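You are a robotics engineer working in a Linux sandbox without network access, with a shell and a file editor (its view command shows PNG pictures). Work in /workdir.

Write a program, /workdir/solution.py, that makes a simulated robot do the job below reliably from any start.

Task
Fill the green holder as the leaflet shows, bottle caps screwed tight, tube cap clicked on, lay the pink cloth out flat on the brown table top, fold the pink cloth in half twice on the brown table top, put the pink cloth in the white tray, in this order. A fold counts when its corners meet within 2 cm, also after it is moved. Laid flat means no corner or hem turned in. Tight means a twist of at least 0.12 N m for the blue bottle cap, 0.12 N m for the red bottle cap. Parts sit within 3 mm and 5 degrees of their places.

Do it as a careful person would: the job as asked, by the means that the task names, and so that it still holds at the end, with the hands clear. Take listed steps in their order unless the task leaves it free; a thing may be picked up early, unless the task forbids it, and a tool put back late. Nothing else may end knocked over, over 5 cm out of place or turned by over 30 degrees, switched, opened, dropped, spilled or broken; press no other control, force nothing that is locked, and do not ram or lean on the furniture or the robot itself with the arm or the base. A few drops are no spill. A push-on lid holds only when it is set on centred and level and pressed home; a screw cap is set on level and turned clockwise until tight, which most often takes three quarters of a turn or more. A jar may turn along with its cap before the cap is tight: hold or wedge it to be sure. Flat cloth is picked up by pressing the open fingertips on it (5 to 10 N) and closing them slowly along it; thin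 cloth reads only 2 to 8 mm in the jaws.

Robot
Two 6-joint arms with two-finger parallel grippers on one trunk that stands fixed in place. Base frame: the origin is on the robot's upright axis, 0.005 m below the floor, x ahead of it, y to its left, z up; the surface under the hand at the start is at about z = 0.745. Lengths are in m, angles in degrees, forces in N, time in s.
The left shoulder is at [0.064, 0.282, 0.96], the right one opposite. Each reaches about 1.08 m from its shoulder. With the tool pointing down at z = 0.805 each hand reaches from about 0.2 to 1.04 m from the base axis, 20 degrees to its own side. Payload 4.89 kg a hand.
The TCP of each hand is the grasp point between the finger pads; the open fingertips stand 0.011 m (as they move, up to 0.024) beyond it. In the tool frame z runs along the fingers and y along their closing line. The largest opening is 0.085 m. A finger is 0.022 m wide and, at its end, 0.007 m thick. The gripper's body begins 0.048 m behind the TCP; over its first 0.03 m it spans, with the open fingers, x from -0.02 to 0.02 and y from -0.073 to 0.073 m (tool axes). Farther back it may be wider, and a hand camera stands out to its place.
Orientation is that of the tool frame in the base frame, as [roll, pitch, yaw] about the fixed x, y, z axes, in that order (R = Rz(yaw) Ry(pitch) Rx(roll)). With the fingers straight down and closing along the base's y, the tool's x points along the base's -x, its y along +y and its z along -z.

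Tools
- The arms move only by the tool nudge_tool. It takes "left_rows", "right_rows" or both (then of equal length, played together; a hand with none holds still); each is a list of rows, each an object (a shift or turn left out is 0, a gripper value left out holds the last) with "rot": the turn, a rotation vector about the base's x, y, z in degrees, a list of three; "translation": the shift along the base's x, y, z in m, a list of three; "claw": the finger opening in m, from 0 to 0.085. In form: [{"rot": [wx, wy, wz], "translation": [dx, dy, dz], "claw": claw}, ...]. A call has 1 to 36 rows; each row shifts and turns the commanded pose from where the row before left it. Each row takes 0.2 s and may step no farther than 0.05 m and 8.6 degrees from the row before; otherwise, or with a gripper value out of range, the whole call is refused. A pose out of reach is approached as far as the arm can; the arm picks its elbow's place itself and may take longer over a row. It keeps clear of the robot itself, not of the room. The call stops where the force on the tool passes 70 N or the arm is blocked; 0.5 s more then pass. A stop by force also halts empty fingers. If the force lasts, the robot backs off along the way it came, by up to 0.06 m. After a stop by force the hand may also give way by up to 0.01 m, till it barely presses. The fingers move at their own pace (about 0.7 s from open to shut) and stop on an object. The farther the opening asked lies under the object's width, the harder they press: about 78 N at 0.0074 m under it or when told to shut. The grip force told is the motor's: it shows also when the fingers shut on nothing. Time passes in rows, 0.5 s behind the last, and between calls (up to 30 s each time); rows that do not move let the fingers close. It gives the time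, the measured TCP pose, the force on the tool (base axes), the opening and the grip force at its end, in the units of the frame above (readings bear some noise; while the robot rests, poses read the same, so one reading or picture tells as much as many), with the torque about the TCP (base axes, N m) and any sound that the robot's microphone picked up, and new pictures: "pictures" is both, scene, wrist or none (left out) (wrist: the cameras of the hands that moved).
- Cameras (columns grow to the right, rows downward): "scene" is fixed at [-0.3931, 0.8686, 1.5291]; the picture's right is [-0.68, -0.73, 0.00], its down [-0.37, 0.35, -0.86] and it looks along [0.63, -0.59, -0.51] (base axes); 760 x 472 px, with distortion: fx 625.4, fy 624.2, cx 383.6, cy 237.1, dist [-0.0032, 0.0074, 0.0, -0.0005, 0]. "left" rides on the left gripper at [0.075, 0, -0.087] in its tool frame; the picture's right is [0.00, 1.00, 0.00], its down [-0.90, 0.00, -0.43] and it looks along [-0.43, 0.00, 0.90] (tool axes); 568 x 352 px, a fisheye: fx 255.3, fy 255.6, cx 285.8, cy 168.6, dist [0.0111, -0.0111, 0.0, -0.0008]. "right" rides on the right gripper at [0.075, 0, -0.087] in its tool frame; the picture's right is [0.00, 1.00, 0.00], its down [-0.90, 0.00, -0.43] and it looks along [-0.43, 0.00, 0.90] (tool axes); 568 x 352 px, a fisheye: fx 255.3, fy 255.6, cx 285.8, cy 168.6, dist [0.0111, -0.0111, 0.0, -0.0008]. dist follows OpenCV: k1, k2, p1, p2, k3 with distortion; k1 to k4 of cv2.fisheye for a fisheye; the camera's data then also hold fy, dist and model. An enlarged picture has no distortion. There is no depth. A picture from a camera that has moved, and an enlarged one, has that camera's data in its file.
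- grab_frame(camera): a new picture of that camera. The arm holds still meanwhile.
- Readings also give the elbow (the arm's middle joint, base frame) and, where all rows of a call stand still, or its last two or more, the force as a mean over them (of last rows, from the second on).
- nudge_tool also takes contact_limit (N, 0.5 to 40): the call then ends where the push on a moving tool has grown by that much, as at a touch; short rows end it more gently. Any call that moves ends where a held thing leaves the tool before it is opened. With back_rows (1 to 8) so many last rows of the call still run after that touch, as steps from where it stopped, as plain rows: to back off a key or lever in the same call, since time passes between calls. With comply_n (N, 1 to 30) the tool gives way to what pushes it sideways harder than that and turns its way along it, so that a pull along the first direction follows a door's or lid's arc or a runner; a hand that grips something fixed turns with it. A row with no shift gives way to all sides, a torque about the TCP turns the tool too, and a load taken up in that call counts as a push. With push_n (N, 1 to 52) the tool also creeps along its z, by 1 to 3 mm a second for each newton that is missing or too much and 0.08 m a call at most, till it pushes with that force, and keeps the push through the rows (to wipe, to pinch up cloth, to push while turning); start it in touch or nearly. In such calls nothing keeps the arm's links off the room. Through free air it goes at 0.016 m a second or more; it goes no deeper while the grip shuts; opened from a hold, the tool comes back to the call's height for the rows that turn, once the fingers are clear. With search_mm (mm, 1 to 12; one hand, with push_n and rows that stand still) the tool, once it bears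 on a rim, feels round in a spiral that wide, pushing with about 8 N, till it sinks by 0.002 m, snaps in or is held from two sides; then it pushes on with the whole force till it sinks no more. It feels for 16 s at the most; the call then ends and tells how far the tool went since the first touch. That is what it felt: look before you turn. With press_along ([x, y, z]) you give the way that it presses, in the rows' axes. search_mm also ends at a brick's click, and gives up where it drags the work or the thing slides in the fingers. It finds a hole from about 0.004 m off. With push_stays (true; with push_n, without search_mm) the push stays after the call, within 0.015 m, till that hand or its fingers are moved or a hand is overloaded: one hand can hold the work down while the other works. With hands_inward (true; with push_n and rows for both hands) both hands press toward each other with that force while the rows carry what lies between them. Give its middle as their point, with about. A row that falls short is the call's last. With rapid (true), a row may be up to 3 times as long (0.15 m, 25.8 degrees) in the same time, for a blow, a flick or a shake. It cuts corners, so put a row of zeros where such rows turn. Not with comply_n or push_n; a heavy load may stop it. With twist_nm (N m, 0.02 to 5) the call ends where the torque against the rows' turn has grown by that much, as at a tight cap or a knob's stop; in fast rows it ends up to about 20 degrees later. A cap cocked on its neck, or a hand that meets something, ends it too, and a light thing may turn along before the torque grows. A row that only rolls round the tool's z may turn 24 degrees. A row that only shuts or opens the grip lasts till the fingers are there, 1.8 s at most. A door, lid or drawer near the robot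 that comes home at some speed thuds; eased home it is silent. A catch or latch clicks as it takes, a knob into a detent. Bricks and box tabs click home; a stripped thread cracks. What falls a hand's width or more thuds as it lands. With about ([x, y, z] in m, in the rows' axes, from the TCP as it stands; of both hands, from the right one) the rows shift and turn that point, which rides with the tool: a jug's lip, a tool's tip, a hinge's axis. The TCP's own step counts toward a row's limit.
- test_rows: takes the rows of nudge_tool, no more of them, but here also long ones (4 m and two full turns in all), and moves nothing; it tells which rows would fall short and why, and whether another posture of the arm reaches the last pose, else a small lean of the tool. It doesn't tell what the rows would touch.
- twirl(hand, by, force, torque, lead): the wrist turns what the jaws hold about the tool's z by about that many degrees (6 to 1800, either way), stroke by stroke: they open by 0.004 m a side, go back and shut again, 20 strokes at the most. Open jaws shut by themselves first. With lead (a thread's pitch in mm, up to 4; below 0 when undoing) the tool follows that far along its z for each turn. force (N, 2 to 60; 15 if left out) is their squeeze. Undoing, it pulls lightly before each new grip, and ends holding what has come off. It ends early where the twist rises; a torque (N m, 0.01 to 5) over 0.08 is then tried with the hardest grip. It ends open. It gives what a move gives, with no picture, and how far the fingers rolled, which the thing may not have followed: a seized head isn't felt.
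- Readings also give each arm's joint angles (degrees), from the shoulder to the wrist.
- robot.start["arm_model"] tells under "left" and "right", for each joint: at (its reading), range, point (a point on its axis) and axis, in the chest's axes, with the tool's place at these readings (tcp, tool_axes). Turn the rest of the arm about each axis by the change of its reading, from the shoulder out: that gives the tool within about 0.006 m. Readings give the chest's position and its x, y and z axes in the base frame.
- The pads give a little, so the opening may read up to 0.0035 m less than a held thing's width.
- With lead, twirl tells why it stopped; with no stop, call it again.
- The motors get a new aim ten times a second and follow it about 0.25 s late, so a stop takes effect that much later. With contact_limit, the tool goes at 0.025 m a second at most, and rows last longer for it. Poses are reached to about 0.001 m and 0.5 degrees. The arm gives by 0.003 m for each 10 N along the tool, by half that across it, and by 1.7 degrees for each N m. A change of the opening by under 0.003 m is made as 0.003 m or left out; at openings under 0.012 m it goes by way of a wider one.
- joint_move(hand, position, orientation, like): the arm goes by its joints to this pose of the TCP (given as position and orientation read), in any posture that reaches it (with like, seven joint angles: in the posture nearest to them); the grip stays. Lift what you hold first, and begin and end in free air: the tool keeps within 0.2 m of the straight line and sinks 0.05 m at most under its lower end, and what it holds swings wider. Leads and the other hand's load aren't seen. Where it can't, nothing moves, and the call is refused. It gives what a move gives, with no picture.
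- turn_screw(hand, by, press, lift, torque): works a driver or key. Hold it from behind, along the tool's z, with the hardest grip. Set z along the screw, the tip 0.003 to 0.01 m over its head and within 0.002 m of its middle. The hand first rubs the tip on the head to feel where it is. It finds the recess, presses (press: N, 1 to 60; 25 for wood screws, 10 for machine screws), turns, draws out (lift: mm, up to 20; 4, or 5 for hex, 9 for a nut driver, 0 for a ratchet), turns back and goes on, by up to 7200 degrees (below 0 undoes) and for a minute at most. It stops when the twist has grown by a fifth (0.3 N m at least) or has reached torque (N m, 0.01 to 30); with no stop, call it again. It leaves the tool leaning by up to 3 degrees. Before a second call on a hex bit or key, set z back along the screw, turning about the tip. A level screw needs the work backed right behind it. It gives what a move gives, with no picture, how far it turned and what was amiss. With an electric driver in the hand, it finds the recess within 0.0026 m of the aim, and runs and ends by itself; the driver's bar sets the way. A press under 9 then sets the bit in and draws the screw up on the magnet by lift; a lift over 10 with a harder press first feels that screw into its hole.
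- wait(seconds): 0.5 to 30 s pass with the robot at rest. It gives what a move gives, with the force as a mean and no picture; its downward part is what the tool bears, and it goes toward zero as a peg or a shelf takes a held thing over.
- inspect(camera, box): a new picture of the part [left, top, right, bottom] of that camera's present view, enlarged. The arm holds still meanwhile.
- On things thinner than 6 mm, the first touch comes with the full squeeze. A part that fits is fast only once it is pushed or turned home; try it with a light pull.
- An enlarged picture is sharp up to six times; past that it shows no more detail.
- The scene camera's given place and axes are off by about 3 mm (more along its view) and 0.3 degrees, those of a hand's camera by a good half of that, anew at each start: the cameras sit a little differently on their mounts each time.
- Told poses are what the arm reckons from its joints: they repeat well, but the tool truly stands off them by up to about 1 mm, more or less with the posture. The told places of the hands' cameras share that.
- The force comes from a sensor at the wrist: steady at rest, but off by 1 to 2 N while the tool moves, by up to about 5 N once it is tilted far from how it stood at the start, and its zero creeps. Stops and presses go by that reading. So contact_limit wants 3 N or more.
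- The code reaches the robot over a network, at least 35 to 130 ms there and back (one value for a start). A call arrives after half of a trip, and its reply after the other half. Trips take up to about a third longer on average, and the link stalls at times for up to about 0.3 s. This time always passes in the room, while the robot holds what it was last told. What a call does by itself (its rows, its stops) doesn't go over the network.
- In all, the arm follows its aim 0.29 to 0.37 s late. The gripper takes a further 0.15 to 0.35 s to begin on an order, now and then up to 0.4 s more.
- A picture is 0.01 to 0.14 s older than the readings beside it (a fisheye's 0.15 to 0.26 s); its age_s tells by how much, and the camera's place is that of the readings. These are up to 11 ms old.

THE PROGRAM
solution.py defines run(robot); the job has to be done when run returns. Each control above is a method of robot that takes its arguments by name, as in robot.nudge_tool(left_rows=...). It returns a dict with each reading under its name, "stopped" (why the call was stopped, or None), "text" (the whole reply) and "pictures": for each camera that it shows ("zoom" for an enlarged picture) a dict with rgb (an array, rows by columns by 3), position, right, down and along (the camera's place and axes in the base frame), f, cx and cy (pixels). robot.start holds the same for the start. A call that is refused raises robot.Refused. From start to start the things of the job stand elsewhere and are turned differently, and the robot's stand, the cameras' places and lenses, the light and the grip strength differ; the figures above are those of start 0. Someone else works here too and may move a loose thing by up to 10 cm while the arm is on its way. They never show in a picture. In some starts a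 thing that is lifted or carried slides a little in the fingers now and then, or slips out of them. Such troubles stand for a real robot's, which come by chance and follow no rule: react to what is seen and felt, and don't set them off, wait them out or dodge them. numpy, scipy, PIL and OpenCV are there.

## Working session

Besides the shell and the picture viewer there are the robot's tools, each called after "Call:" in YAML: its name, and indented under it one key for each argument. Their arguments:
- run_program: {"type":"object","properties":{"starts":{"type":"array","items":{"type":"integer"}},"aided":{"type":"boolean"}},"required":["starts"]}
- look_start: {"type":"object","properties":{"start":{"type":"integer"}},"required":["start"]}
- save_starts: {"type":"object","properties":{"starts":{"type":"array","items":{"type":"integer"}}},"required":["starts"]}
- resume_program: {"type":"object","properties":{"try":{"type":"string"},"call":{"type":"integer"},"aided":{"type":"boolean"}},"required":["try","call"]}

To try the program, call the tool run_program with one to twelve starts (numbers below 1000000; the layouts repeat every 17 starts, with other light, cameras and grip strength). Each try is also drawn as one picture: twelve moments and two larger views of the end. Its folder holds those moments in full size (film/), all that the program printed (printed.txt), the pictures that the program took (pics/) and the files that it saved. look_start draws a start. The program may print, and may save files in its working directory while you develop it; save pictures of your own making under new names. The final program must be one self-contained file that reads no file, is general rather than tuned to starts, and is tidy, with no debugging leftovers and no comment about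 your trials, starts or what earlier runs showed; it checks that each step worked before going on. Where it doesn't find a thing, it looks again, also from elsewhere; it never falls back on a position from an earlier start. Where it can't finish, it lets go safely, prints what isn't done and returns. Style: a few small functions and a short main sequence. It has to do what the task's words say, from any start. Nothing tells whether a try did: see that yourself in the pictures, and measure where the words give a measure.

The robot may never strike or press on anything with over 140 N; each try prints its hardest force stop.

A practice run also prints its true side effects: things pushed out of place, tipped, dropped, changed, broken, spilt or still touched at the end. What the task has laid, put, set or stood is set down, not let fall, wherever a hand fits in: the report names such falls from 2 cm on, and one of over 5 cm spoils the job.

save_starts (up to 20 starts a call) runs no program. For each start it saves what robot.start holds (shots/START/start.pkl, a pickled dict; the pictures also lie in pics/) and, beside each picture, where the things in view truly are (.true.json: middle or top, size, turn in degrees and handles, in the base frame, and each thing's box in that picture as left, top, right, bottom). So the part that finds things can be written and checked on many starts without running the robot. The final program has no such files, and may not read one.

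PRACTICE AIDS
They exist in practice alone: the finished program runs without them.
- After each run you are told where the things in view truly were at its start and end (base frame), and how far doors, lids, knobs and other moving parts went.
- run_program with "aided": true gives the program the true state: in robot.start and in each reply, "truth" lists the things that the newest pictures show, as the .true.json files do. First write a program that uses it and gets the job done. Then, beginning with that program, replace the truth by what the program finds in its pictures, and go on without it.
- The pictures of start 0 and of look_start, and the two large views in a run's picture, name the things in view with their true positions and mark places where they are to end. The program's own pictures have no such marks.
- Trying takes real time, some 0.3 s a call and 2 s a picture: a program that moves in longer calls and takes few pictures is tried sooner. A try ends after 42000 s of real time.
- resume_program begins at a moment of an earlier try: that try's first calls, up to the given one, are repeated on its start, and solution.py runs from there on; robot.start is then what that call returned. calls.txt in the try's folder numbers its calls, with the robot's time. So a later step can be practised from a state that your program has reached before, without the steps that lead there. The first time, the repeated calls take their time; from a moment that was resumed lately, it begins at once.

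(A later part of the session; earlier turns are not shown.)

```bash
cd /workdir && cat src/60_cloth.py src/70_spread.py
```

```text
# ---------------------------------------------------------------- the cloth's outline

SIDE = 0.3


@dataclass
class Corner:
    """A pointed place of the outline, with the straight stretches that leave it."""
    index: int
    p: np.ndarray
    inward: np.ndarray
    angle: float
    blunt: float
    runs: tuple

    @property
    def flaw(self):
        return abs(self.angle - 85) / 12 + self.blunt / 0.006 + sum(20 / len(run) for run in self.runs)


class Outline:
    """The cloth's edge as seen from above: anticlockwise points a millimetre apart."""

    def __init__(self, points):
        if np.sum(np.cross(points, np.roll(points, -1, axis=0))[:, 2]) < 0:
            points = points[::-1]
        loop = ndimage.gaussian_filter1d(points, 1.0, axis=0, mode="wrap")
        loop = np.r_[loop, loop[:1]]
        run = np.r_[0, np.cumsum(norm(np.diff(loop, axis=0)))]
        self.points = np.stack([np.interp(np.arange(0, run[-1], 0.001), run, axis) for axis in loop.T], axis=1)
        moments = cv2.moments(np.float32(self.points[:, :2] * 1000))
        self.open = moments["m00"] * 1e-6 / SIDE ** 2
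        self.centre = np.r_[np.array([moments["m10"], moments["m01"]]) / moments["m00"] / 1000, points[0, 2]]
        self.corners = self.find_corners()

    def box(self, table):
        """The frame and the two side lengths of the tightest rectangle round it, turned least from the table's."""
        middle, _, angle = cv2.minAreaRect(np.float32(self.points[:, :2]))
        frame = Pose(at_height(middle, table.p[2]), turn(Z, wrap(angle - heading(table.R[:, 0]), 90)) @ table.R)
        return frame, np.ptp(frame.inv()(self.points), axis=0)[:2]

    def tips(self, table):
        """The four outermost points, as [near, far] pairs for the left and for the right hand."""
        local = self.box(table)[0].inv()(self.points)
        return {hand: np.array([at_height(self.points[np.argmax(local @ (x, y, 0))], table.p[2]) for x in (-1, 1)])
                for hand, y in zip(HANDS, (1, -1))}

    def find_corners(self):
        ahead, behind = (unit(np.roll(self.points, n, axis=0) - self.points) for n in (-14, 14))
        bend = 180 - np.degrees(np.arctan2(np.cross(ahead, behind)[:, 2], np.sum(ahead * behind, axis=1))) % 360
        peaks = np.flatnonzero((bend > 40) & (bend == ndimage.maximum_filter1d(bend, 21, mode="wrap")))
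        return sorted((self.corner_at(index) for index in peaks), key=lambda corner: corner.flaw)

    def corner_at(self, index):
        legs = [self.points[(index + way * np.arange(320)) % len(self.points)] for way in (1, -1)]
        ways = [unit(leg[18:26].mean(axis=0) - leg[4:12].mean(axis=0)) for leg in legs]
        feet = [leg[4:26].mean(axis=0) for leg in legs]
        along = np.linalg.lstsq(np.c_[ways[0], -ways[1]], feet[1] - feet[0], rcond=None)[0]
        blunt = norm(self.points - feet[0] - along[0] * ways[0]).min()
        point = feet[0] + along[0] * ways[0] if blunt < 0.004 else self.points[index]
        angle = np.degrees(np.arccos(np.clip(ways[0] @ ways[1], -1, 1)))
        return Corner(index, point, unit(ways[0] + ways[1]), angle, blunt, tuple(straight_part(leg) for leg in legs))

    def whole_edges(self):
        """Pairs of square corners, anticlockwise, with a straight side of the cloth between them; the best first."""
        found = []
        for a, b in itertools.permutations([corner for corner in self.corners if 55 < corner.angle < 112], 2):
            side = np.roll(self.points, -a.index, axis=0)[:(b.index - a.index) % len(self.points)]
            bow, short = norm(np.cross(side - a.p, unit(b.p - a.p))).max(), SIDE - norm(b.p - a.p)
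            if bow < 0.025 and -0.02 < short < 0.04:
                found.append((a.flaw + b.flaw + max(short, 0) / 0.015 + bow / 0.01, a, b))
        return [pair for _, *pair in sorted(found, key=lambda each: each[0])]


def straight_part(leg):
    """The start of a stretch of outline, up to its first kink or clear bend."""
    index = np.arange(16, len(leg) - 10)
    before, after = unit(leg[index] - leg[index - 10]), unit(leg[index + 10] - leg[index])
    overall = unit(leg[index] - leg[0])
    ends = (np.sum(before * after, axis=1) < np.cos(np.radians(24))) | (np.sum(overall * after, axis=1) < np.cos(np.radians(32)))
    return leg[:index[ends.argmax()] + 5] if ends.any() else leg


def cloth_in(view, z):
    pink = cv2.morphologyEx(view.mask("pink").astype(np.uint8), cv2.MORPH_OPEN, np.ones((3, 3), np.uint8))
    found = outlines(pink, 400)
    return Outline(view.on_plane(found[0], z + 0.002)) if found else None


# ---------------------------------------------------------------- handling the cloth

FRONT = -0.34
LANE = -0.02
PINCH = 0.04
INSET = 0.032
ROUNDS = 20
FLAT = 0.95
DIAGONAL = SIDE * 2 ** 0.5
# Ways of the fingertips, as (x, z) in the table's frame.
OVER_EDGE = ((-0.25, 0.31), (FRONT - 0.06, 0.3), (FRONT - 0.05, 0.05), (-0.2, 0.035))
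TOWARD_ROBOT = ((-0.12, 0.32), (0.0, 0.31), (-0.02, 0.25), (-0.26, 0.04), (FRONT + 0.03, 0.004))


def at_least(pose, z):
    return pose.shifted(Z * max(0, z - pose.p[2]))


def apart(poses, by, up):
    """The hands' poses, lifted and drawn away from each other."""
    middle = np.mean([pose.p for pose in poses.values()], axis=0)
    return {hand: pose.shifted(unit(at_height(pose.p - middle, 0)) * by + Z * up) for hand, pose in poses.items()}


def park(rig, scene, *hands):
    aside = {"left": 0.36, "right": -0.36}
    clear = apart({hand: at_least(rig.pose(hand), scene.z + 0.17) for hand in HANDS}, 0.06, 0)
    rig.move_both({hand: (clear[hand], hand_down(scene.table([-0.33, aside[hand], 0.25]), 180)) for hand in hands})


def look_down(rig, scene, hand, target, height, radius):
    rig.move(hand, at_least(rig.pose(hand), scene.z + 0.12), viewpoint(rig.arm[hand], target, height), claw=OPEN, rest=1)
    return picture(rig, hand, ring(target, radius))


def see_cloth(rig, scene, hand="left", whole=True, y=LANE):
    """The cloth's outline from above."""
    for height, radius in ((0.38, 0.25), (0.5, 0.45)):
        view = look_down(rig, scene, hand, scene.table([-0.16, y, 0]), height, radius)
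        outline = cloth_in(view, scene.z)
        if outline and (not whole or view.holds(view.pixels(outline.points)).all()):
            break
    if not outline:
        raise Trouble("the pink cloth was not found")
    return outline


def stance(rig, scene, hand, point, side):
    """The most upright pose with the fingertips at a point and the camera to a side, and what it costs."""
    for lean in (0, 10, -10, 20, -20, 30, -30, 40, -40):
        pose = hand_down(point, side, lean)
        pose = pose.shifted(0.009 * abs(np.sin(np.radians(lean))) * Z - pose.R[:, 2] * fingertip(0))
        if rig.arm[hand].reaches(pose) and scene.clearance(pose(hand_points(PINCH))) > 0.005:
            return pose, abs(lean) + abs(rig.arm[hand].roll(pose)) / 20
    return None, np.inf


def courses(rig, scene, marks):
    """Poses for the hands through marks {hand: (fingertip point, heading of the pinched ridge)}; None if there are none."""
    options = {hand: [] for hand in marks[0]}
    for hand, flip in itertools.product(options, (0, 180)):
        poses, costs = zip(*(stance(rig, scene, hand, mark[hand][0], mark[hand][1] + flip) for mark in marks))
        if np.isfinite(sum(costs)):
            rolls = [rig.arm[hand].roll(pose) for pose in (rig.pose(hand),) * holds_cloth(rig, hand) + poses]
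            options[hand] += [(np.mean(costs), poses)] * bool(np.all(abs(np.diff(rolls)) < 160))
    for choice in sorted(itertools.product(*options.values()), key=lambda choice: sum(cost for cost, _ in choice)):
        ways = {hand: poses for hand, (_, poses) in zip(options, choice)}
        if gets_through(rig, scene, ways):
            return ways
    return None


def approach(rig, scene, ways):
    """The stops by which the empty hands come to hover where their ways begin: they line up before they close in."""
    poses = {hand: way[0] for hand, way in ways.items()}
    return {hand: (rig.pose(hand),) * 4 if holds_cloth(rig, hand) else
            (at_least(rig.pose(hand), scene.z + 0.12), rig.arm[hand].within_reach(wide), pose.shifted(Z * 0.08), pose.shifted(Z * 0.03))
            for (hand, pose), wide in zip(poses.items(), apart(poses, max(0, 0.11 - spacing(poses) / 2), 0.13).values())}


def spacing(poses):
    return norm(np.ptp([pose.p for pose in poses.values()], axis=0))


def gets_through(rig, scene, ways):
    return rig.can_move({hand: (*stops, *ways[hand]) for hand, stops in approach(rig, scene, ways).items()})


def holds_cloth(rig, *hands):
    return all(0.0007 < rig.width(hand) < 0.014 for hand in hands)


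def touch_down(rig, scene, ways, opening):
    """Bring the empty hands down to where their ways begin; tells which hands these are."""
    if not ways:
        raise Trouble("the hands cannot get at the cloth")
    poses = {hand: way[0] for hand, way in ways.items() if not holds_cloth(rig, hand)}
    if rig.move_both({hand: stops for hand, stops in approach(rig, scene, ways).items() if hand in poses}, claw=opening):
        raise Trouble("the hands were stopped on their way to the cloth")
    rig.follow({hand: [pose.shifted(Z * 0.001)] for hand, pose in poses.items()}, step=0.005, contact_limit=8)
    return list(poses)


def pinch(rig, scene, ways, inward=None):
    """Press the open fingertips on the cloth, shut them along it and lift it a little; a hand that misses goes inward."""
    for _ in range(3 if inward else 1):
        hands = touch_down(rig, scene, ways, PINCH)
        closing = [{}] * 3 + [{"claw": PINCH * share} for share in (3 / 4, 2 / 4, 1 / 4, 0)] + [{}] * 3
        rig.rows({hand: closing for hand in hands}, push_n=7)
        rig.follow({hand: [rig.pose(hand).shifted(Z * 0.015)] for hand in hands}, step=0.01, claw=0)
        if holds_cloth(rig, *ways):
            return
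        ways = inward and {hand: [way[0].shifted(inward[hand] * 0.01), *way[1:]] for hand, way in ways.items()}
    raise Trouble("the cloth was not caught")


def draw(rig, ways, part, **options):
    """Take the pinched cloth along a part of the ways."""
    stopped = rig.move_both({hand: way[part] for hand, way in ways.items()}, **options)
    if not holds_cloth(rig, *ways):
        raise Trouble("the cloth has slipped out")
    if stopped and "contact_limit" not in options:
        raise Trouble("the hands were stopped: " + stopped)


def smooth_off(rig, scene, *hands):
    """Open the fingers while they press on the cloth, so that they spread the pinched ridge again."""
    rig.rows({hand: [{}] * 2 + [{"claw": (PINCH + 0.005) * share} for share in (1 / 3, 2 / 3, 1)] for hand in hands}, push_n=5)
    rig.follow({hand: [at_least(rig.pose(hand), scene.z + 0.09)] for hand in hands}, step=0.02)


def put_down(rig, scene):
    """Let down what a hand still holds of the cloth, on the free part of the table, and take the hands away."""
    for hand in sorted(HANDS, key=lambda hand: holds_cloth(rig, hand)):
        if holds_cloth(rig, hand):
            now = rig.pose(hand)
            tip = now(Z * fingertip(0))
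            down = now.shifted(scene.table(np.clip(scene.table.inv()(tip), (-0.29, -0.14, 0.015), (-0.03, 0.1, 0.015))) - tip)
            rig.move(hand, at_least(now, down.p[2] + 0.03), at_least(down, max(now.p[2], down.p[2] + 0.03)), down, step=0.03)
        rig.grip([hand], PINCH)
        park(rig, scene, hand)


def abreast(scene, x, y, z, span, ridges, yaw=0.0):
    """A mark for both hands side by side, at a place in the table's frame."""
    frame = scene.table @ Pose([x, y, z], turn(Z, yaw))
    return {hand: (frame(Y * sign * span / 2), heading(frame.R[:, 0]) - sign * ridges) for hand, sign in zip(HANDS, (1, -1))}


def lay_out(rig, scene, grasp, ridges, places, span, y=LANE):
    """Lift the cloth by two points, pull it taut between them and draw it through places onto the table."""
    left, right = (scene.table.inv()(grasp[hand][0]) for hand in HANDS)
    slack, (x, z) = min(norm(left - right), span) - 0.035, places[0]
    marks = [grasp, abreast(scene, *((left + right)[:2] / 4 + (x / 2, y / 2)), 0.17, slack, ridges, wrap(heading(left - right) - 90) / 2),
             abreast(scene, x, y, z, slack, ridges)] + [abreast(scene, x, y, z, span, ridges) for x, z in places]
    ways = courses(rig, scene, marks)
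    pinch(rig, scene, ways, {hand: level(ridge) for hand, (_, ridge) in grasp.items()})
    draw(rig, ways, slice(1, 3))
    draw(rig, ways, slice(3, 4), step=0.004, contact_limit=4)
    short = {hand: rig.pose(hand).p - way[3].p + unit(way[2].p - way[3].p) * 0.001 for hand, way in ways.items()}
    draw(rig, {hand: [pose.shifted(short[hand]) for pose in way] for hand, way in ways.items()}, slice(4, None), step=0.03)


def at_corner(corner):
    return corner.p + corner.inward * INSET, heading(corner.inward)


def lay_by_edge(rig, scene, a, b):
    """Lay the cloth out by the corners of one side: up over the table's edge, or toward the robot."""
    if unit(b.p - a.p) @ scene.table.R[:, 1] > -0.3:
        lay_out(rig, scene, {"left": at_corner(b), "right": at_corner(a)}, 135, OVER_EDGE + ((-0.045, 0.004),), SIDE - 0.015)
    else:
        lay_out(rig, scene, {"left": at_corner(a), "right": at_corner(b)}, 45, TOWARD_ROBOT, SIDE - 0.015)
    smooth_off(rig, scene, *HANDS)


def trail(rig, scene, outline):
    """Hang the cloth from the right hand by a corner, and trail it sideways onto the table."""
    park(rig, scene, "left")
    along = heading(scene.table.R[:, 1])
    for corner in outline.corners:
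        point, ridge = at_corner(corner)
        marks = [(point, ridge), (at_height(point, scene.z + 0.15), along + wrap(ridge - along) / 2),
                 (scene.table([-0.21, 0.07, 0.44]), along), (scene.table([-0.18, -0.35, 0.04]), along)]
        ways = courses(rig, scene, [{"right": mark} for mark in marks])
        if ways:
            break
    pinch(rig, scene, ways, {"right": corner.inward})
    draw(rig, ways, slice(1, 3))
    rig.rows({"right": [{"translation": [0, 0, dz]} for dz in (-0.06, 0.06) * 2] + [{}] * 3}, rapid=True)
    draw(rig, ways, slice(3, 4), step=0.03)


def shake_out(rig, scene, outline):
    """Keep one corner in the right hand, and find the next one by way of a smooth triangle."""
    trail(rig, scene, outline)
    held = lambda: (rig.pose("right")(Z * fingertip(0)), heading(scene.table.R[:, 1]))
    tip = max(see_cloth(rig, scene, whole=False).corners, key=lambda corner: norm(corner.p - held()[0]))
    run = max(tip.runs, key=len)
    point = run[min(len(run) - 15, 60)]
    inward = unit(at_height(held()[0] - point, 0))
    grasp = {"left": (point + inward * INSET, heading(inward)), "right": held()}
    lay_out(rig, scene, grasp, 90, OVER_EDGE + ((-0.06, 0.035),), 0.38, LANE - 0.05)
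    smooth_off(rig, scene, "left")
    corners = [corner for corner in see_cloth(rig, scene, whole=False).corners if 0.235 < norm(corner.p - held()[0]) < 0.31]
    if not corners:
        raise Trouble("the next corner of the cloth does not show")
    corner = min(corners, key=lambda corner: corner.p @ scene.table.R[:, 0] + 0.01 * corner.flaw)
    lay_out(rig, scene, {"left": at_corner(corner), "right": held()}, 45, TOWARD_ROBOT, SIDE - 0.015)
    smooth_off(rig, scene, *HANDS)


def diagonals(tips):
    """Both diagonals as (left end, right end), the shorter one first."""
    return sorted(zip(tips["left"], tips["right"][::-1]), key=lambda ends: norm(ends[0] - ends[1]))


def stretch(rig, scene, left, right):
    """Press two opposite corners with the shut fingertips and draw them apart, which smooths and squares the cloth."""
    outward = {"left": unit(left - right), "right": unit(right - left)}
    spots = {hand: end - outward[hand] * 0.024 for hand, end in zip(HANDS, (left, right))}
    touch_down(rig, scene, courses(rig, scene, [{hand: (spot, heading(spot - rig.arm[hand].base)) for hand, spot in spots.items()}]), 0)
    each = (DIAGONAL + 0.004 - norm(left - right)) / 2
    rig.rows({hand: [{}] * 2 + [{"translation": (outward[hand] * each / 4).tolist()}] * 4 for hand in HANDS},
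             push_n=5, press_along=[0, 0, -1])
    rig.follow({hand: [at_least(rig.pose(hand), scene.z + 0.09)] for hand in HANDS}, step=0.02)


def spread_cloth(rig, scene):
    """Lay the cloth out till its whole square shows."""
    reached = 0.0
    for attempt in range(ROUNDS):
        park(rig, scene, "right")
        outline = see_cloth(rig, scene)
        edges = outline.whole_edges() if outline.open > min(reached + 0.05, 0.75) else []
        short, long = diagonals(outline.tips(scene.table))
        skew = norm(np.subtract(*long)) - norm(np.subtract(*short))
        if len(edges) >= 4 and outline.open > FLAT - 0.0015 * attempt and skew < 0.007 + 0.0003 * attempt:
            return outline
        reached = outline.open if edges else 0.0
        try:
            if len(edges) >= 4 and outline.open > 0.84:
                stretch(rig, scene, *short)
            elif edges:
                lay_by_edge(rig, scene, *edges[0])
            else:
                shake_out(rig, scene, outline)
        except Trouble as trouble:
            print("Trying again:", trouble)
            put_down(rig, scene)
    raise Trouble("the pink cloth does not lie flat")
```

```bash
cd /workdir && cat src/80_fold.py src/90_run.py
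```

```text
# ---------------------------------------------------------------- folding the cloth and putting it away

HALF = SIDE / 2
OVERHANG = 0.027
SCOOP_LEAN = 48
# Where the first crease is laid: facing the tray, with its near end over the table's edge.
CREASE = Pose([FRONT - OVERHANG + HALF, -0.035, 0], turn(Z, 90))
# Ways of the fingertips, as (x, z, lean of the wrists toward -x): from the crease, and from the strip's near end.
LAYING = ((0.17, 0.15, 12), (0.14, 0.12, 16), (0.03, 0.025, 32), (0, 0.012, 32))
TAKING = ((-0.025, 0.003), (0.012, 0.003), (0.012, 0.019))
FOLDING = ((0.05, 0.065, 35), (0.1, 0.11, 20), (0.15, 0.115, 5), (0.21, 0.08, -10), (0.255, 0.045, -25), (0.274, 0.027, -25))
# The way of the fingertips into the tray, as (y, z) from its middle.
OVER_RIM = ((0.13, 0.042), (0.06, 0.042), (0.01, 0.038), (-0.025, 0.03))
FOUR_LAYERS = 0.0029


def tip_at(point, R):
    return Pose(point - R[:, 2] * fingertip(0), R)


def side_by_side(frames, half):
    """Ways for both hands, to either side of frames, with the jaws across x; close together they lean apart."""
    tools = {side: hand_down(Y, 90 * side, -9) if half < 0.08 else hand_down(Y, 90) for side in (1, -1)}
    return {hand: [frame @ tip_at(Y * side * half, tools[side].R) for frame in frames] for hand, side in zip(HANDS, tools)}


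def leaning(frame, x, z, lean):
    return frame @ Pose([x, 0, z], turn(Y, -lean))


def neat(scene, outline, longest, least):
    """The outline, if no layer sticks out of the rectangle that a fold should leave, and it fills that rectangle."""
    if np.any(outline.box(scene.table)[1] > longest) or outline.open < least:
        raise Trouble("the corners of the folded cloth do not meet")
    return outline


def first_fold(rig, scene, outline):
    """Lift the cloth by its middle line till both halves hang together, and lay them down."""
    left, right = (tips.mean(axis=0) for tips in outline.tips(scene.table).values())
    line, end = Pose((left + right) / 2, turn(Z, heading(left - right) - 90)), scene.table @ CREASE
    half = norm(left - right) / 2 - 0.024
    laying = [within_both(rig, end, *place, half) for place in LAYING]
    turning = [line.shifted(Z * 0.16).toward(laying[0], share) for share in (0, 0.25, 0.5, 0.75)]
    ways = side_by_side([line] + turning + laying, half)
    pinch(rig, scene, gets_through(rig, scene, ways) and ways)
    draw(rig, ways, slice(1, 6), step=0.02, degrees=6, rest=2)
    draw(rig, ways, slice(6, None), step=0.02)
    rig.grip(HANDS, 0.016)
    rig.follow({hand: [rig.pose(hand).shifted(end.R @ (-0.038, 0, up)) for up in (0.003, 0.08)] for hand in HANDS}, step=0.015)
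    park(rig, scene, *HANDS)
    return neat(scene, see_cloth(rig, scene), (0.309, 0.157), 0.465)


def within_both(rig, frame, x, z, lean, half):
    """The frame for hands side by side, with the wrists drawn back as far as their reach asks."""
    for each in range(lean, 50, 3):
        leant = leaning(frame, x, z, each)
        if all(rig.arm[hand].reaches(pose) for hand, (pose,) in side_by_side([leant], half).items()):
            break
    return leant


def second_fold(rig, scene, outline):
    """Take both layers by the end that hangs over the table's edge, and lay that end on the far one."""
    near, far = np.mean(list(outline.tips(scene.table).values()), axis=0)
    strip, half = Pose(near, turn(Z, heading(far - near))), HALF / 2 - 0.02
    edge = FRONT - scene.table.inv()(near)[0]
    folding = [within_both(rig, strip, *place, half) for place in FOLDING]
    options = (side_by_side([leaning(strip, edge + x, z, lean) for x, z in TAKING] + folding, half) for lean in (45, 40, 35, 30))
    ways = next((ways for ways in options if gets_through(rig, scene, ways)), None)
    touch_down(rig, scene, ways, 0.05)
    rig.move_both({hand: way[1:3] for hand, way in ways.items()}, step=0.005, contact_limit=8)
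    closing = [{"claw": claw, "translation": (-0.002 * strip.R[:, 0]).tolist()} for claw in np.linspace(0.042, 0, 6).tolist()]
    rig.rows({hand: closing + [{}] * 4 for hand in HANDS})
    draw(rig, ways, slice(3, None), step=0.014, degrees=5, claw=0)
    rig.grip(HANDS, 0.05)
    rig.follow({hand: [rig.pose(hand).shifted(Z * 0.06)] for hand in HANDS}, step=0.015)
    park(rig, scene, *HANDS)
    neat(scene, see_cloth(rig, scene), (0.161, 0.165), 0.235)


def find_tray(rig, scene):
    for x, height in ((-0.15, 0.38), (-0.1, 0.5), (-0.22, 0.5)):
        view = look_down(rig, scene, "right", scene.table([x, TRAY_Y, 0]), height, height * 0.8)
        for patch in outlines(view.mask("white"), 2000):
            frame, sides = Outline(view.on_plane(patch, scene.z + TRAY_RIM)).box(scene.table)
            if np.all(abs(sides - TRAY) < 0.025):
                return frame
    raise Trouble("the white tray was not found")


def scooping(rig, frame, y, z):
    """The right hand with its shut fingertips at a place in a frame, laid back toward the right as far as it can be."""
    for lean in range(SCOOP_LEAN, -30, -3):
        pose = frame @ Pose([0, y, z], turn(X, lean)) @ tip_at(0 * Z, DOWN)
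        if rig.arm["right"].reaches(pose):
            return pose
    raise Trouble("the hand cannot get at the white tray")


def slip_out(rig):
    rig.grip(["right"], 0.03)
    rig.shift("right", -rig.pose("right").R[:, 2] * 0.02 + Z * 0.05, step=0.01)


def scoop(rig, scene):
    """Slide one finger under the stack's right side and shut the jaws on all four layers; gives the pose to lift it to."""
    for depth in (0.05, 0.058, 0.066, 0.066):
        frame, sides = neat(scene, see_cloth(rig, scene, "right"), (0.163, 0.167), 0.22).box(scene.table)
        y = -sides[1] / 2 - 0.002
        rig.move("right", scooping(rig, frame, y, 0.12), scooping(rig, frame, y, 0.033), claw=PINCH)
        rig.shift("right", -Z * 0.02, step=0.003, contact_limit=3)
        rig.follow({"right": [rig.pose("right").shifted(frame.R @ (0, by, 0.0005)) for by in (0, depth)]}, step=0.006)
        rig.rows({"right": [{"claw": PINCH * share} for share in (2 / 3, 1 / 3, 0)] + [{}] * 3})
        if rig.width("right") > FOUR_LAYERS:
            return scooping(rig, frame, y + depth - 0.02, 0.04)
        slip_out(rig)
    raise Trouble("the folded cloth was not caught whole")


def put_away(rig, scene):
    """Draw the folded cloth over the tray's rim and let it down inside."""
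    park(rig, scene, "left")
    scene.tray = find_tray(rig, scene)
    way = [scoop(rig, scene)] + [scooping(rig, scene.tray, y, z) for y, z in OVER_RIM]
    draw(rig, {"right": way}, slice(None), step=0.014, degrees=4)
    slip_out(rig)
    outline = neat(scene, see_cloth(rig, scene, "right", y=TRAY_Y), (0.165, 0.17), 0.225)
    if abs(scene.tray.inv()(outline.points)[:, :2]).max() > TRAY / 2 + 0.003:
        raise Trouble("the cloth is not inside the tray")


def fold_away(rig, scene):
    """Spread, fold and put away the cloth; what goes wrong on the way is begun again from the flat cloth."""
    scene.cloth = scene.cloth[:0]
    for _ in range(6):
        outline = spread_cloth(rig, scene)
        try:
            second_fold(rig, scene, first_fold(rig, scene, outline))
            return put_away(rig, scene)
        except Trouble as trouble:
            print("Trying again:", trouble)
            put_down(rig, scene)
    raise Trouble("the pink cloth does not lie folded in the tray")


# ---------------------------------------------------------------- the job

def run(robot):
    rig, scene = Rig(robot), None
    undone = ["fill the holder", "spread, fold and put away the cloth"]
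    try:
        scene = find_scene(rig)
        for step in (fill_holder, fold_away):
            step(rig, scene)
            undone.pop(0)
    except (Trouble, robot.Refused) as trouble:
        print(f"Stopped, because {trouble}. Not done: {'; '.join(undone)}.")
    if scene:
        put_down(rig, scene)
```

```bash
cd /workdir && cat exp/dbg.py exp/c0.py exp/h1.py exp/res.py exp/known.py exp/cap.py exp/zz.py b.sh; echo ------; cat exp/g6.py; echo -----; cat exp/g7.py; echo; cat cs.py
```

```text
# ---------------------------------------------------------------- dev helpers
import pickle, time, sys
np.set_printoptions(precision=4,suppress=True,linewidth=200)
_log=open('log.txt','w'); _t0=time.time(); _n=[0]
def log(*a):
    print(f'[{_n[0]}]',*a,file=_log,flush=True)
_call=Rig.call
def _logged(self,control,**kw):
    r=_call(self,control,**kw); _n[0]+=1
    extra=[l for l in r['text'].split('\n') if not l.startswith(('left_','right_','chest','time','left joints','right joints','truth')) and 'has an f, cx' not in l]
    if control not in('inspect','grab_frame'):
        hs=[h for h in HANDS if h+'_rows' in kw or kw.get('hand')==h] or HANDS
        o={k:v for k,v in kw.items() if not k.endswith('_rows')}
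        log('   ',f"t={r['time']} w={time.time()-_t0:.0f}",control[:5],o or '',*[f"{h[0]}:{r[h+'_position']} {r[h+'_orientation']} F{r[h+'_wrist_force']} T{r[h+'_wrist_torque']} w{r[h+'_gripper_width']} g{r[h+'_grip_force']}" for h in hs],[e[:150] for e in extra] or '')
    return r
Rig.call=_logged
def truth(rig,name):
    for t in rig.reading.get('truth',[]):
        if t['name']==name: return t
def cloth_truth(rig,T=None,tag=''):
    t=truth(rig,'pink cloth')
    if t: log('CLOTH',tag,(np.round(T.inv()(t['own_corners']),3).tolist() if T else t['own_corners']),t['lies_open'],t['top_z'])
    return t
def true_table(rig):
    for cam in ('right','left','scene',None):
        t=truth(rig,'white tray')
        if t: break
        rig.call('grab_frame',camera=cam)
    R=turn(Z,t['yaw']+90)
    return Pose(np.r_[t['centre'][:2],t['foot_top_z'][0]]+R@[0.15,0.33,0],R)
MOUNT0=Pose([0.075,0,-0.087],np.c_[[0,1,0],unit([-0.9026,0,-0.4305]),unit([-0.4305,0,0.9026])])
def looking(cam_pos,along,right):
    a=unit(along); r=np.array(right,float); r=unit(r-a*(r@a))
    return Pose(cam_pos,np.c_[r,np.cross(a,r),a])@MOUNT0.inv()
def zoom(rig,h,box=(150,40,420,250),name=None):
    z=rig.call('inspect',camera=h,box=list(box))['pictures']['zoom']
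    if name: cv2.imwrite(name+'.png',z['rgb'][...,::-1])
    return z
_views=[]
_vinit=View.__init__
def _vsave(self,rig,hand,pic):
    browns=dict(rig.browns)
    _vinit(self,rig,hand,pic)
    d=dict(hand=hand,pic={k:(np.array(v) if k=='rgb' else v) for k,v in pic.items()},reading={k:v for k,v in rig.reading.items() if k not in('pictures','arm_model')},call=_n[0]+0,browns=browns,mount={h:(m.p,m.R) for h,m in rig.mount.items()})
    self.id=len(_views); _views.append(0)
    d['pic']['rgb']=cv2.imencode('.png',d['pic']['rgb'])[1]
    pickle.dump(d,open(f'view{self.id:03d}.pkl','wb'))
View.__init__=_vsave

_cm=Rig.can_move
def _cm2(self,stops):
    tr_=self.robot.test_rows; seen=[]
    class P:
        Refused=self.robot.Refused
        def test_rows(_,**k):
            r=tr_(**k); _n[0]+=1; seen.append(r['text']); return r
    real,self.robot=self.robot,P()
    try: ok=_cm(self,stops)
    finally: self.robot=real
    if not ok: log('NOGO',seen[0][:200].replace('\n',' ') if seen else 'hand gap')
    return ok
Rig.can_move=_cm2

_S=[None]
def fake_scene(rig):
    T=true_table(rig); sc=Scene(T@TABLE_FROM_HOLDER.inv()); _S[0]=sc
    pickle.dump((T.p,T.R),open('T.pkl','wb')); log('TABLE',repr(T.p),heading(T.R[:,0])); return sc
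def given_scene(p,yaw):
    _S[0]=Scene(Pose(p,turn(Z,yaw))@TABLE_FROM_HOLDER.inv()); return _S[0]
_ci=cloth_in
def cloth_in(v,z):
    o=_ci(v,z); T=_S[0].table
    im=np.ascontiguousarray(v.rgb[...,::-1]).astype(np.uint8)
    if o:
      for c in o.corners:
        u=v.pixels(c.p).round().astype(int); cv2.circle(im,tuple(map(int,u)),5,(0,0,255),1); cv2.putText(im,f'{c.flaw:.1f}',(int(u[0])+5,int(u[1])),0,0.6,(0,255,255),2)
      log('OUTLINE v',v.id,'area',round(o.open,3),'edges',[round(float(norm(a.p-b.p)),3) for a,b in o.whole_edges()],[(T.inv()(c.p)[:2].round(3).tolist(),round(c.angle),round(float(c.blunt)*1000,1),[len(r) for r in c.runs]) for c in o.corners[:5]])
    cv2.imwrite(f'c{v.id:03d}.jpg',im)
    return o
_sc=see_cloth
def see_cloth(rig,scene,*a,**k):
    _S[0]=scene; o=_sc(rig,scene,*a,**k); cloth_truth(rig,scene.table); return o
def _wrapf(name):
    f=globals()[name]
    def g(*a,**k):
        log('>>',name); return f(*a,**k)
    globals()[name]=g
for _nm in ('lay_by_edge','shake_out','lay_out'): _wrapf(_nm)
_pinch=pinch
def pinch(rig,scene,ways,*a,**k):
    try: _pinch(rig,scene,ways,*a,**k)
    finally: log('PINCH',[(h,rig.width(h),rig.reading[h+'_grip_force'],round(float(norm(rig.force(h))),1),round(rig.arm[h].roll(p[0])),round(np.degrees(np.arccos(min(1,-p[0].R[2,2]))))) for h,p in (ways or {}).items()])
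_draw=draw
SNAP=[False]
def draw(rig,ways,part,**k):
    if SNAP[0]: k['pictures']='scene'
    try: return _draw(rig,ways,part,**k)
    finally:
        if 'contact_limit' in k: log('TAUT',round(float(norm(rig.pose('left')(Z*.0245)-rig.pose('right')(Z*.0245))),3),round(float(norm(rig.force('left'))),1))
        if max(norm(rig.force(h)) for h in ways)>8: log('FORCE',[rig.force(h) for h in ways])
def _after(name,fn):
    f=globals()[name]
    def g(*a,**k):
        log('>>',name)
        try: return f(*a,**k)
        finally: fn(*a)
    globals()[name]=g
_fs=find_scene
def find_scene(rig):
    s=_fs(rig); log('TABLE',s.table.p.round(5).tolist(),round(heading(s.table.R[:,0]),2),'mount',rig.mount['left'].p.round(5).tolist()); _S[0]=s; return s
def _kitend(rig,scene):
    rig.call('grab_frame',camera='scene')
    for th in scene.things.values(): tr(rig,th,'end')
    log('KIT DONE',rig.reading['time'])
_after('fill_holder',_kitend)
_after('spread_cloth',lambda rig,s: log('FLAT',rig.reading['time']))
_after('stretch',lambda *a:0)
_neat=neat
def neat(scene,o,longest,least):
    log('STEP',{.465:'first_fold',.235:'second_fold',.22:'prescoop'}.get(least,'tray'),0,o.box(scene.table)[1],round(o.open,3)); return _neat(scene,o,longest,least)
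_so=slip_out
def slip_out(rig): log('SCOOPW',rig.width('right'),rig.reading['right_grip_force']); _so(rig)
for _nm in ('uncover','drag_free','seek','plan_aside'): _wrapf(_nm)
_sa=seek_askew
def seek_askew(rig,scene,thing,spot):
    r=_sa(rig,scene,thing,spot); log('ASKEW',thing.name,'v',len(_views)-2,spot,ps(r[0]),round(r[1],2)); tr(rig,thing); return r

def resumed(robot):
    st=robot.start
    if 'arm_model' not in st or 'left' not in st.get('pictures',{}):
        st.update(robot.wait(seconds=0.5))
        st['arm_model']={'left': {'at': [2.68, 12.69, 0.0, 93.26, 105.97, 90.01, 2.64], 'range': [[-170.0, 170.0], [-95.0, 112.0], [0.0, 0.0], [2.0, 164.0], [-66.0, 273.0], [-170.0, 170.0], [-175.0, 175.0]], 'point': [[0.06, 0.42, 0.0], [0.0536, 0.2821, 0.0], [0.0536, 0.2821, 0.0], [0.153, 0.4086, 0.4146], [0.5295, 0.3911, 0.3069], [0.5235, 0.2642, 0.3069], [0.6235, 0.2595, 0.2069]], 'axis': [[0.0, 0.0, -1.0], [0.0467, 0.9989, 0.0], [0.0, 0.0, 0.0], [0.0467, 0.9989, 0.0], [-0.0467, -0.9989, 0.0], [0.9989, -0.0467, 0.0004], [-0.0004, -0.0002, 1.0]], 'slides': [False, False, False, False, False, False, False], 'tcp': [0.6235, 0.2596, 0.0649], 'tool_axes': [[-1.0, 0.0005, -0.0004], [0.0005, 1.0, 0.0002], [0.0004, 0.0002, -1.0]]}, 'right': {'at': [11.77, 4.04, 0.0, 101.62, 105.59, 90.02, 11.87], 'range': [[-170.0, 170.0], [-95.0, 112.0], [0.0, 0.0], [2.0, 164.0], [-66.0, 273.0], [-170.0, 170.0], [-175.0, 175.0]], 'point': [[0.06, -0.42, 0.0], [0.0318, -0.2849, 0.0], [0.0318, -0.2849, 0.0], [0.0879, -0.407, 0.4239], [0.4574, -0.33, 0.3182], [0.4315, -0.2057, 0.3182], [0.5293, -0.1853, 0.2181]], 'axis': [[0.0, 0.0, 1.0], [-0.204, 0.979, 0.0], [0.0, 0.0, 0.0], [-0.204, 0.979, 0.0], [0.204, -0.979, 0.0], [-0.979, -0.204, 0.0011], [-0.001, -0.0005, -1.0]], 'slides': [False, False,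 False, False, False, False, False], 'tcp': [0.5291, -0.1854, 0.076], 'tool_axes': [[-1.0, 0.0018, 0.001], [0.0018, 1.0, -0.0005], [-0.001, -0.0005, -1.0]]}}
        lens=dict(f=255.3,cx=285.8,cy=168.6,rgb=np.zeros((352,568,3),np.uint8))
        st['pictures']={'left':lens,'right':lens}
    return Rig(robot)
KNOWN={'9': ([0.80515, -0.13137, 0.73986], -5.24, [6e-05, 0.00073, -0.00464]), '16': ([0.91478, -0.01808, 0.74866], 2.35, [-0.00133, -0.00025, 0.0006]), '7': ([0.82303, -0.08517, 0.73566], 0.8, [0.0021, 0.00158, -0.00277]), '11': ([0.77418, -0.08988, 0.72986], -2.29, [0.00084, 0.00116, 0.00109]), '13': ([0.81284, -0.1005, 0.74886], -0.16, [-0.0021, 0.00057, -0.00078]), '0': ([0.76276, -0.07362, 0.74516], 4.91, [-0.0004, 0.00057, -0.00113]), '10': ([0.77226, -0.08081, 0.73586], -2.86, [-0.00102, 0.00239, -0.00303]), '6': ([0.80557, -0.05801, 0.74136], -6.07, [3e-05, -0.002, -0.00157]), '15': ([0.80267, -0.01862, 0.74246], -3.57, [0.00022, 0.00138, -0.00116]), '14': ([0.85762, 0.02251, 0.74506], 5.82, [0.00074, 0.00029, 0.0007])}
def resumed_scene(robot):
    rig=resumed(robot); T=true_table(rig)
    k=min(KNOWN,key=lambda k:norm(T.p-KNOWN[k][0])); p,yaw,m=KNOWN[k]; log('RESUMED',k)
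    scene=given_scene(p,yaw); rig.mount['left']=Pose(m); rig.arm['right'].table=scene.table
    return rig,scene
def closecam(rig,p,tag='',r=36):
    if not _cam: _cam.update(rig.call('grab_frame',camera='scene')['pictures']['scene'])
    c=_cam; d=p-c['position']; u=c['f']*np.array([d@c['right'],d@c['down']])/(d@c['along'])+[c['cx'],c['cy']]
    u=np.clip(u,r+1,[758-r,470-r])
    z=rig.call('inspect',camera='scene',box=[int(v) for v in (*(u-[r,r*.75]),*(u+[r,r*.75]))])['pictures']['zoom']; cv2.imwrite(f'c{len(_views):03d}.jpg',z['rgb'][...,::-1]); _views.append(0)
    return corners(rig,tag)
_cam={}
def corners(rig,tag=''):
    for cam in ('left','right','scene'):
        if truth(rig,'pink cloth') and 'own_corners' in truth(rig,'pink cloth') and rig.reading.get('pictures'): break
        rig.call('grab_frame',camera=cam)
    return _S[0].table.inv()(cloth_truth(rig,_S[0].table,tag)['own_corners'])
CAP=[1300]
_cc=Rig.call
class TimeUp(Exception): pass
def _capped(self,control,**kw):
    if self.reading['time']>CAP[0]: raise TimeUp()
    return _cc(self,control,**kw)
Rig.call=_capped
_run=run
def run(robot):
    try: _run(robot)
    except Exception:
        import traceback; log('CRASH',traceback.format_exc())
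#!/bin/bash
cd /workdir; cat src/*.py exp/dbg.py "$@" exp/zz.py > solution.py; python3 -m py_compile solution.py; date
------
def spine_lay(rig,scene,lean,depth):
    o=see_cloth(rig,scene); frame,sides=o.box(scene.table); log('STEP tray 0',sides,round(o.open,3))
    spine=frame@Pose([-sides[0]/2,0,0]); half=.055; end=scene.table@Pose([-.2,.02,0])
    lay=[(0.145, 0.15, 12), (0.125, 0.115, 16), (0.03, 0.027, 32), (0, 0.014, 32)]
    z=.0264*np.sin(np.radians(lean))
    ways=side_by_side([leaning(spine,0.005,z+.008,lean),leaning(spine,.04,.05,lean),leaning(spine,.1,.12,20),leaning(spine,.12,.16,12)]+[leaning(end,*p) for p in lay],half)
    touch_down(rig,scene,gets_through(rig,scene,ways) and ways,PINCH)
    for h in HANDS:
        rig.shift(h,-Z*.015,step=.002,contact_limit=3)
    rig.follow({h:[rig.pose(h).shifted(spine.R@(by,0,.0005)) for by in (0,depth)] for h in HANDS},step=.005)
    closecam(rig,spine.p+Z*.02,'in',45)
    rig.rows({h:[{"claw":PINCH*s} for s in (2/3,1/3,0)]+[{}]*3 for h in HANDS})
    log('SCOOPW',rig.width('left'),rig.width('right'),rig.reading['left_grip_force'],rig.reading['right_grip_force'])
    draw(rig,ways,slice(1,5),step=.02,degrees=6,rest=2)
    closecam(rig,end([.145,0,.09]),'hang',60)
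    draw(rig,ways,slice(5,None),step=.015)
    rig.grip(HANDS,0.02)
    rig.follow({hand: [rig.pose(hand).shifted(end.R @ (-0.038, 0, up)) for up in (0.003, 0.08)] for hand in HANDS}, step=0.015)
    park(rig, scene, *HANDS)
def run(robot):
    rig,scene=resumed_scene(robot)
    second_fold(rig,scene,first_fold(rig,scene,spread_cloth(rig,scene)))
    for lean,depth in ((45,.03),(35,.03),(45,.02),(30,.02)):
        try: spine_lay(rig,scene,lean,depth)
        except Trouble as t: print(t); put_down(rig,scene)
    o=see_cloth(rig,scene); log('STEP tray 0',o.box(scene.table)[1],round(o.open,3))
-----
def rel(rig,c0,tag):
    c=corners(rig); log('MOVED',tag,((c-c0)*1000).round().astype(int)[np.argsort(_z0[0])].tolist()); return c
_z0=[]
def slide(rig,scene,frame,sign,force,by=.03,step=.003):
    ways=side_by_side([leaning(frame,sign*.055,.006,0)],.055)
    touch_down(rig,scene,gets_through(rig,scene,ways) and ways,0)
    rig.rows({h:[{}]*3+[{'translation':(frame.R[:,0]*sign*step).tolist()}]*round(by/step)+[{}] for h in HANDS},push_n=force,press_along=[0,0,-1])
    log('F',rig.force('left'),rig.force('right'),[round(rig.pose(h)(Z*fingertip(0))[2]-scene.z,4) for h in HANDS])
    rig.follow({h:[rig.pose(h).shifted(Z*.05)] for h in HANDS},step=.02,pictures='scene')
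    return frame.shifted(frame.R[:,0]*sign*by)
def run(robot):
    rig,scene=resumed_scene(robot)
    frame,sides=see_cloth(rig,scene).box(scene.table); c=corners(rig); _z0.append(c[:,2])
    for sign,force in ((-1,3),(1,3),(-1,10),(1,10),(-1,25),(1,25)):
        frame=slide(rig,scene,frame,sign,force); c=rel(rig,c,(sign,force))
    park(rig,scene,*HANDS); see_cloth(rig,scene)

import re,glob,sys,numpy as np
# cs.py RUNGLOB : cloth summary
for f in sorted(glob.glob('runs/'+sys.argv[1]+'/log.txt')):
    out=[];last=None
    for l in open(f):
        n=l.split(']')[0][1:]
        m=re.search(r'CLOTH .*?(\[\[.*\]\]) ([\d.]+)',l)
        if m: last=np.array(eval(m[1]))
        if 'TABLE' in l: out.append(l.split('TABLE')[1].strip()[:38])
        if 'KIT DONE' in l: out.append(f'KIT@{n}')
        m=re.search(r'OUTLINE v (\d+) area ([\d.]+) edges (\[.*?\])',l)
        if m: out.append(f'{float(m[2]):.2f}e{len(eval(m[3]))}')
        if '>> lay_by' in l: out.append('EDGE')
        if '>> shake' in l: out.append('SHAKE')
        if '>> stretch' in l: out.append('STR')
        if 'PRINT' in l and any('KIT' in o for o in out): out.append('!'+l.strip()[-14:])
        if 'SCOOPW' in l: out.append('w'+l.split()[2])
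        if 'CRASH' in l: out.append('CRASH')
        if ' FLAT' in l:
            d=np.linalg.norm; out.append(f'FLAT@{n}(skew {1000*(d(last[0]-last[2])-d(last[1]-last[3])):.0f})')
        if ' STEP' in l:
            c=(last-last.mean(0))*1000; D=np.linalg.norm(c[:,None]-c,axis=2); box=re.search(r'\[([\d. ]+)\] ([\d.]+)$',l)
            if 'first' in l:
                o=np.argsort(-c[:,1]); prs=[sorted(p,key=lambda i:c[i,2]) for p in (o[:2],o[2:])]
                t=' '.join(str((c[b]-c[a]).round().astype(int).tolist()) for a,b in prs); order=[prs[0][1],prs[0][0],prs[1][0],prs[1][1]]
            else: t=f'max {D.max():.0f} '+str((c[order] if 'order' in dir() else c).round().astype(int).tolist()).replace(' ','')
            out.append(f'\n     {l.split()[2]}@{n} {t} box {box[1]} {box[2]}')
    print(f[5:-8],*out)
```

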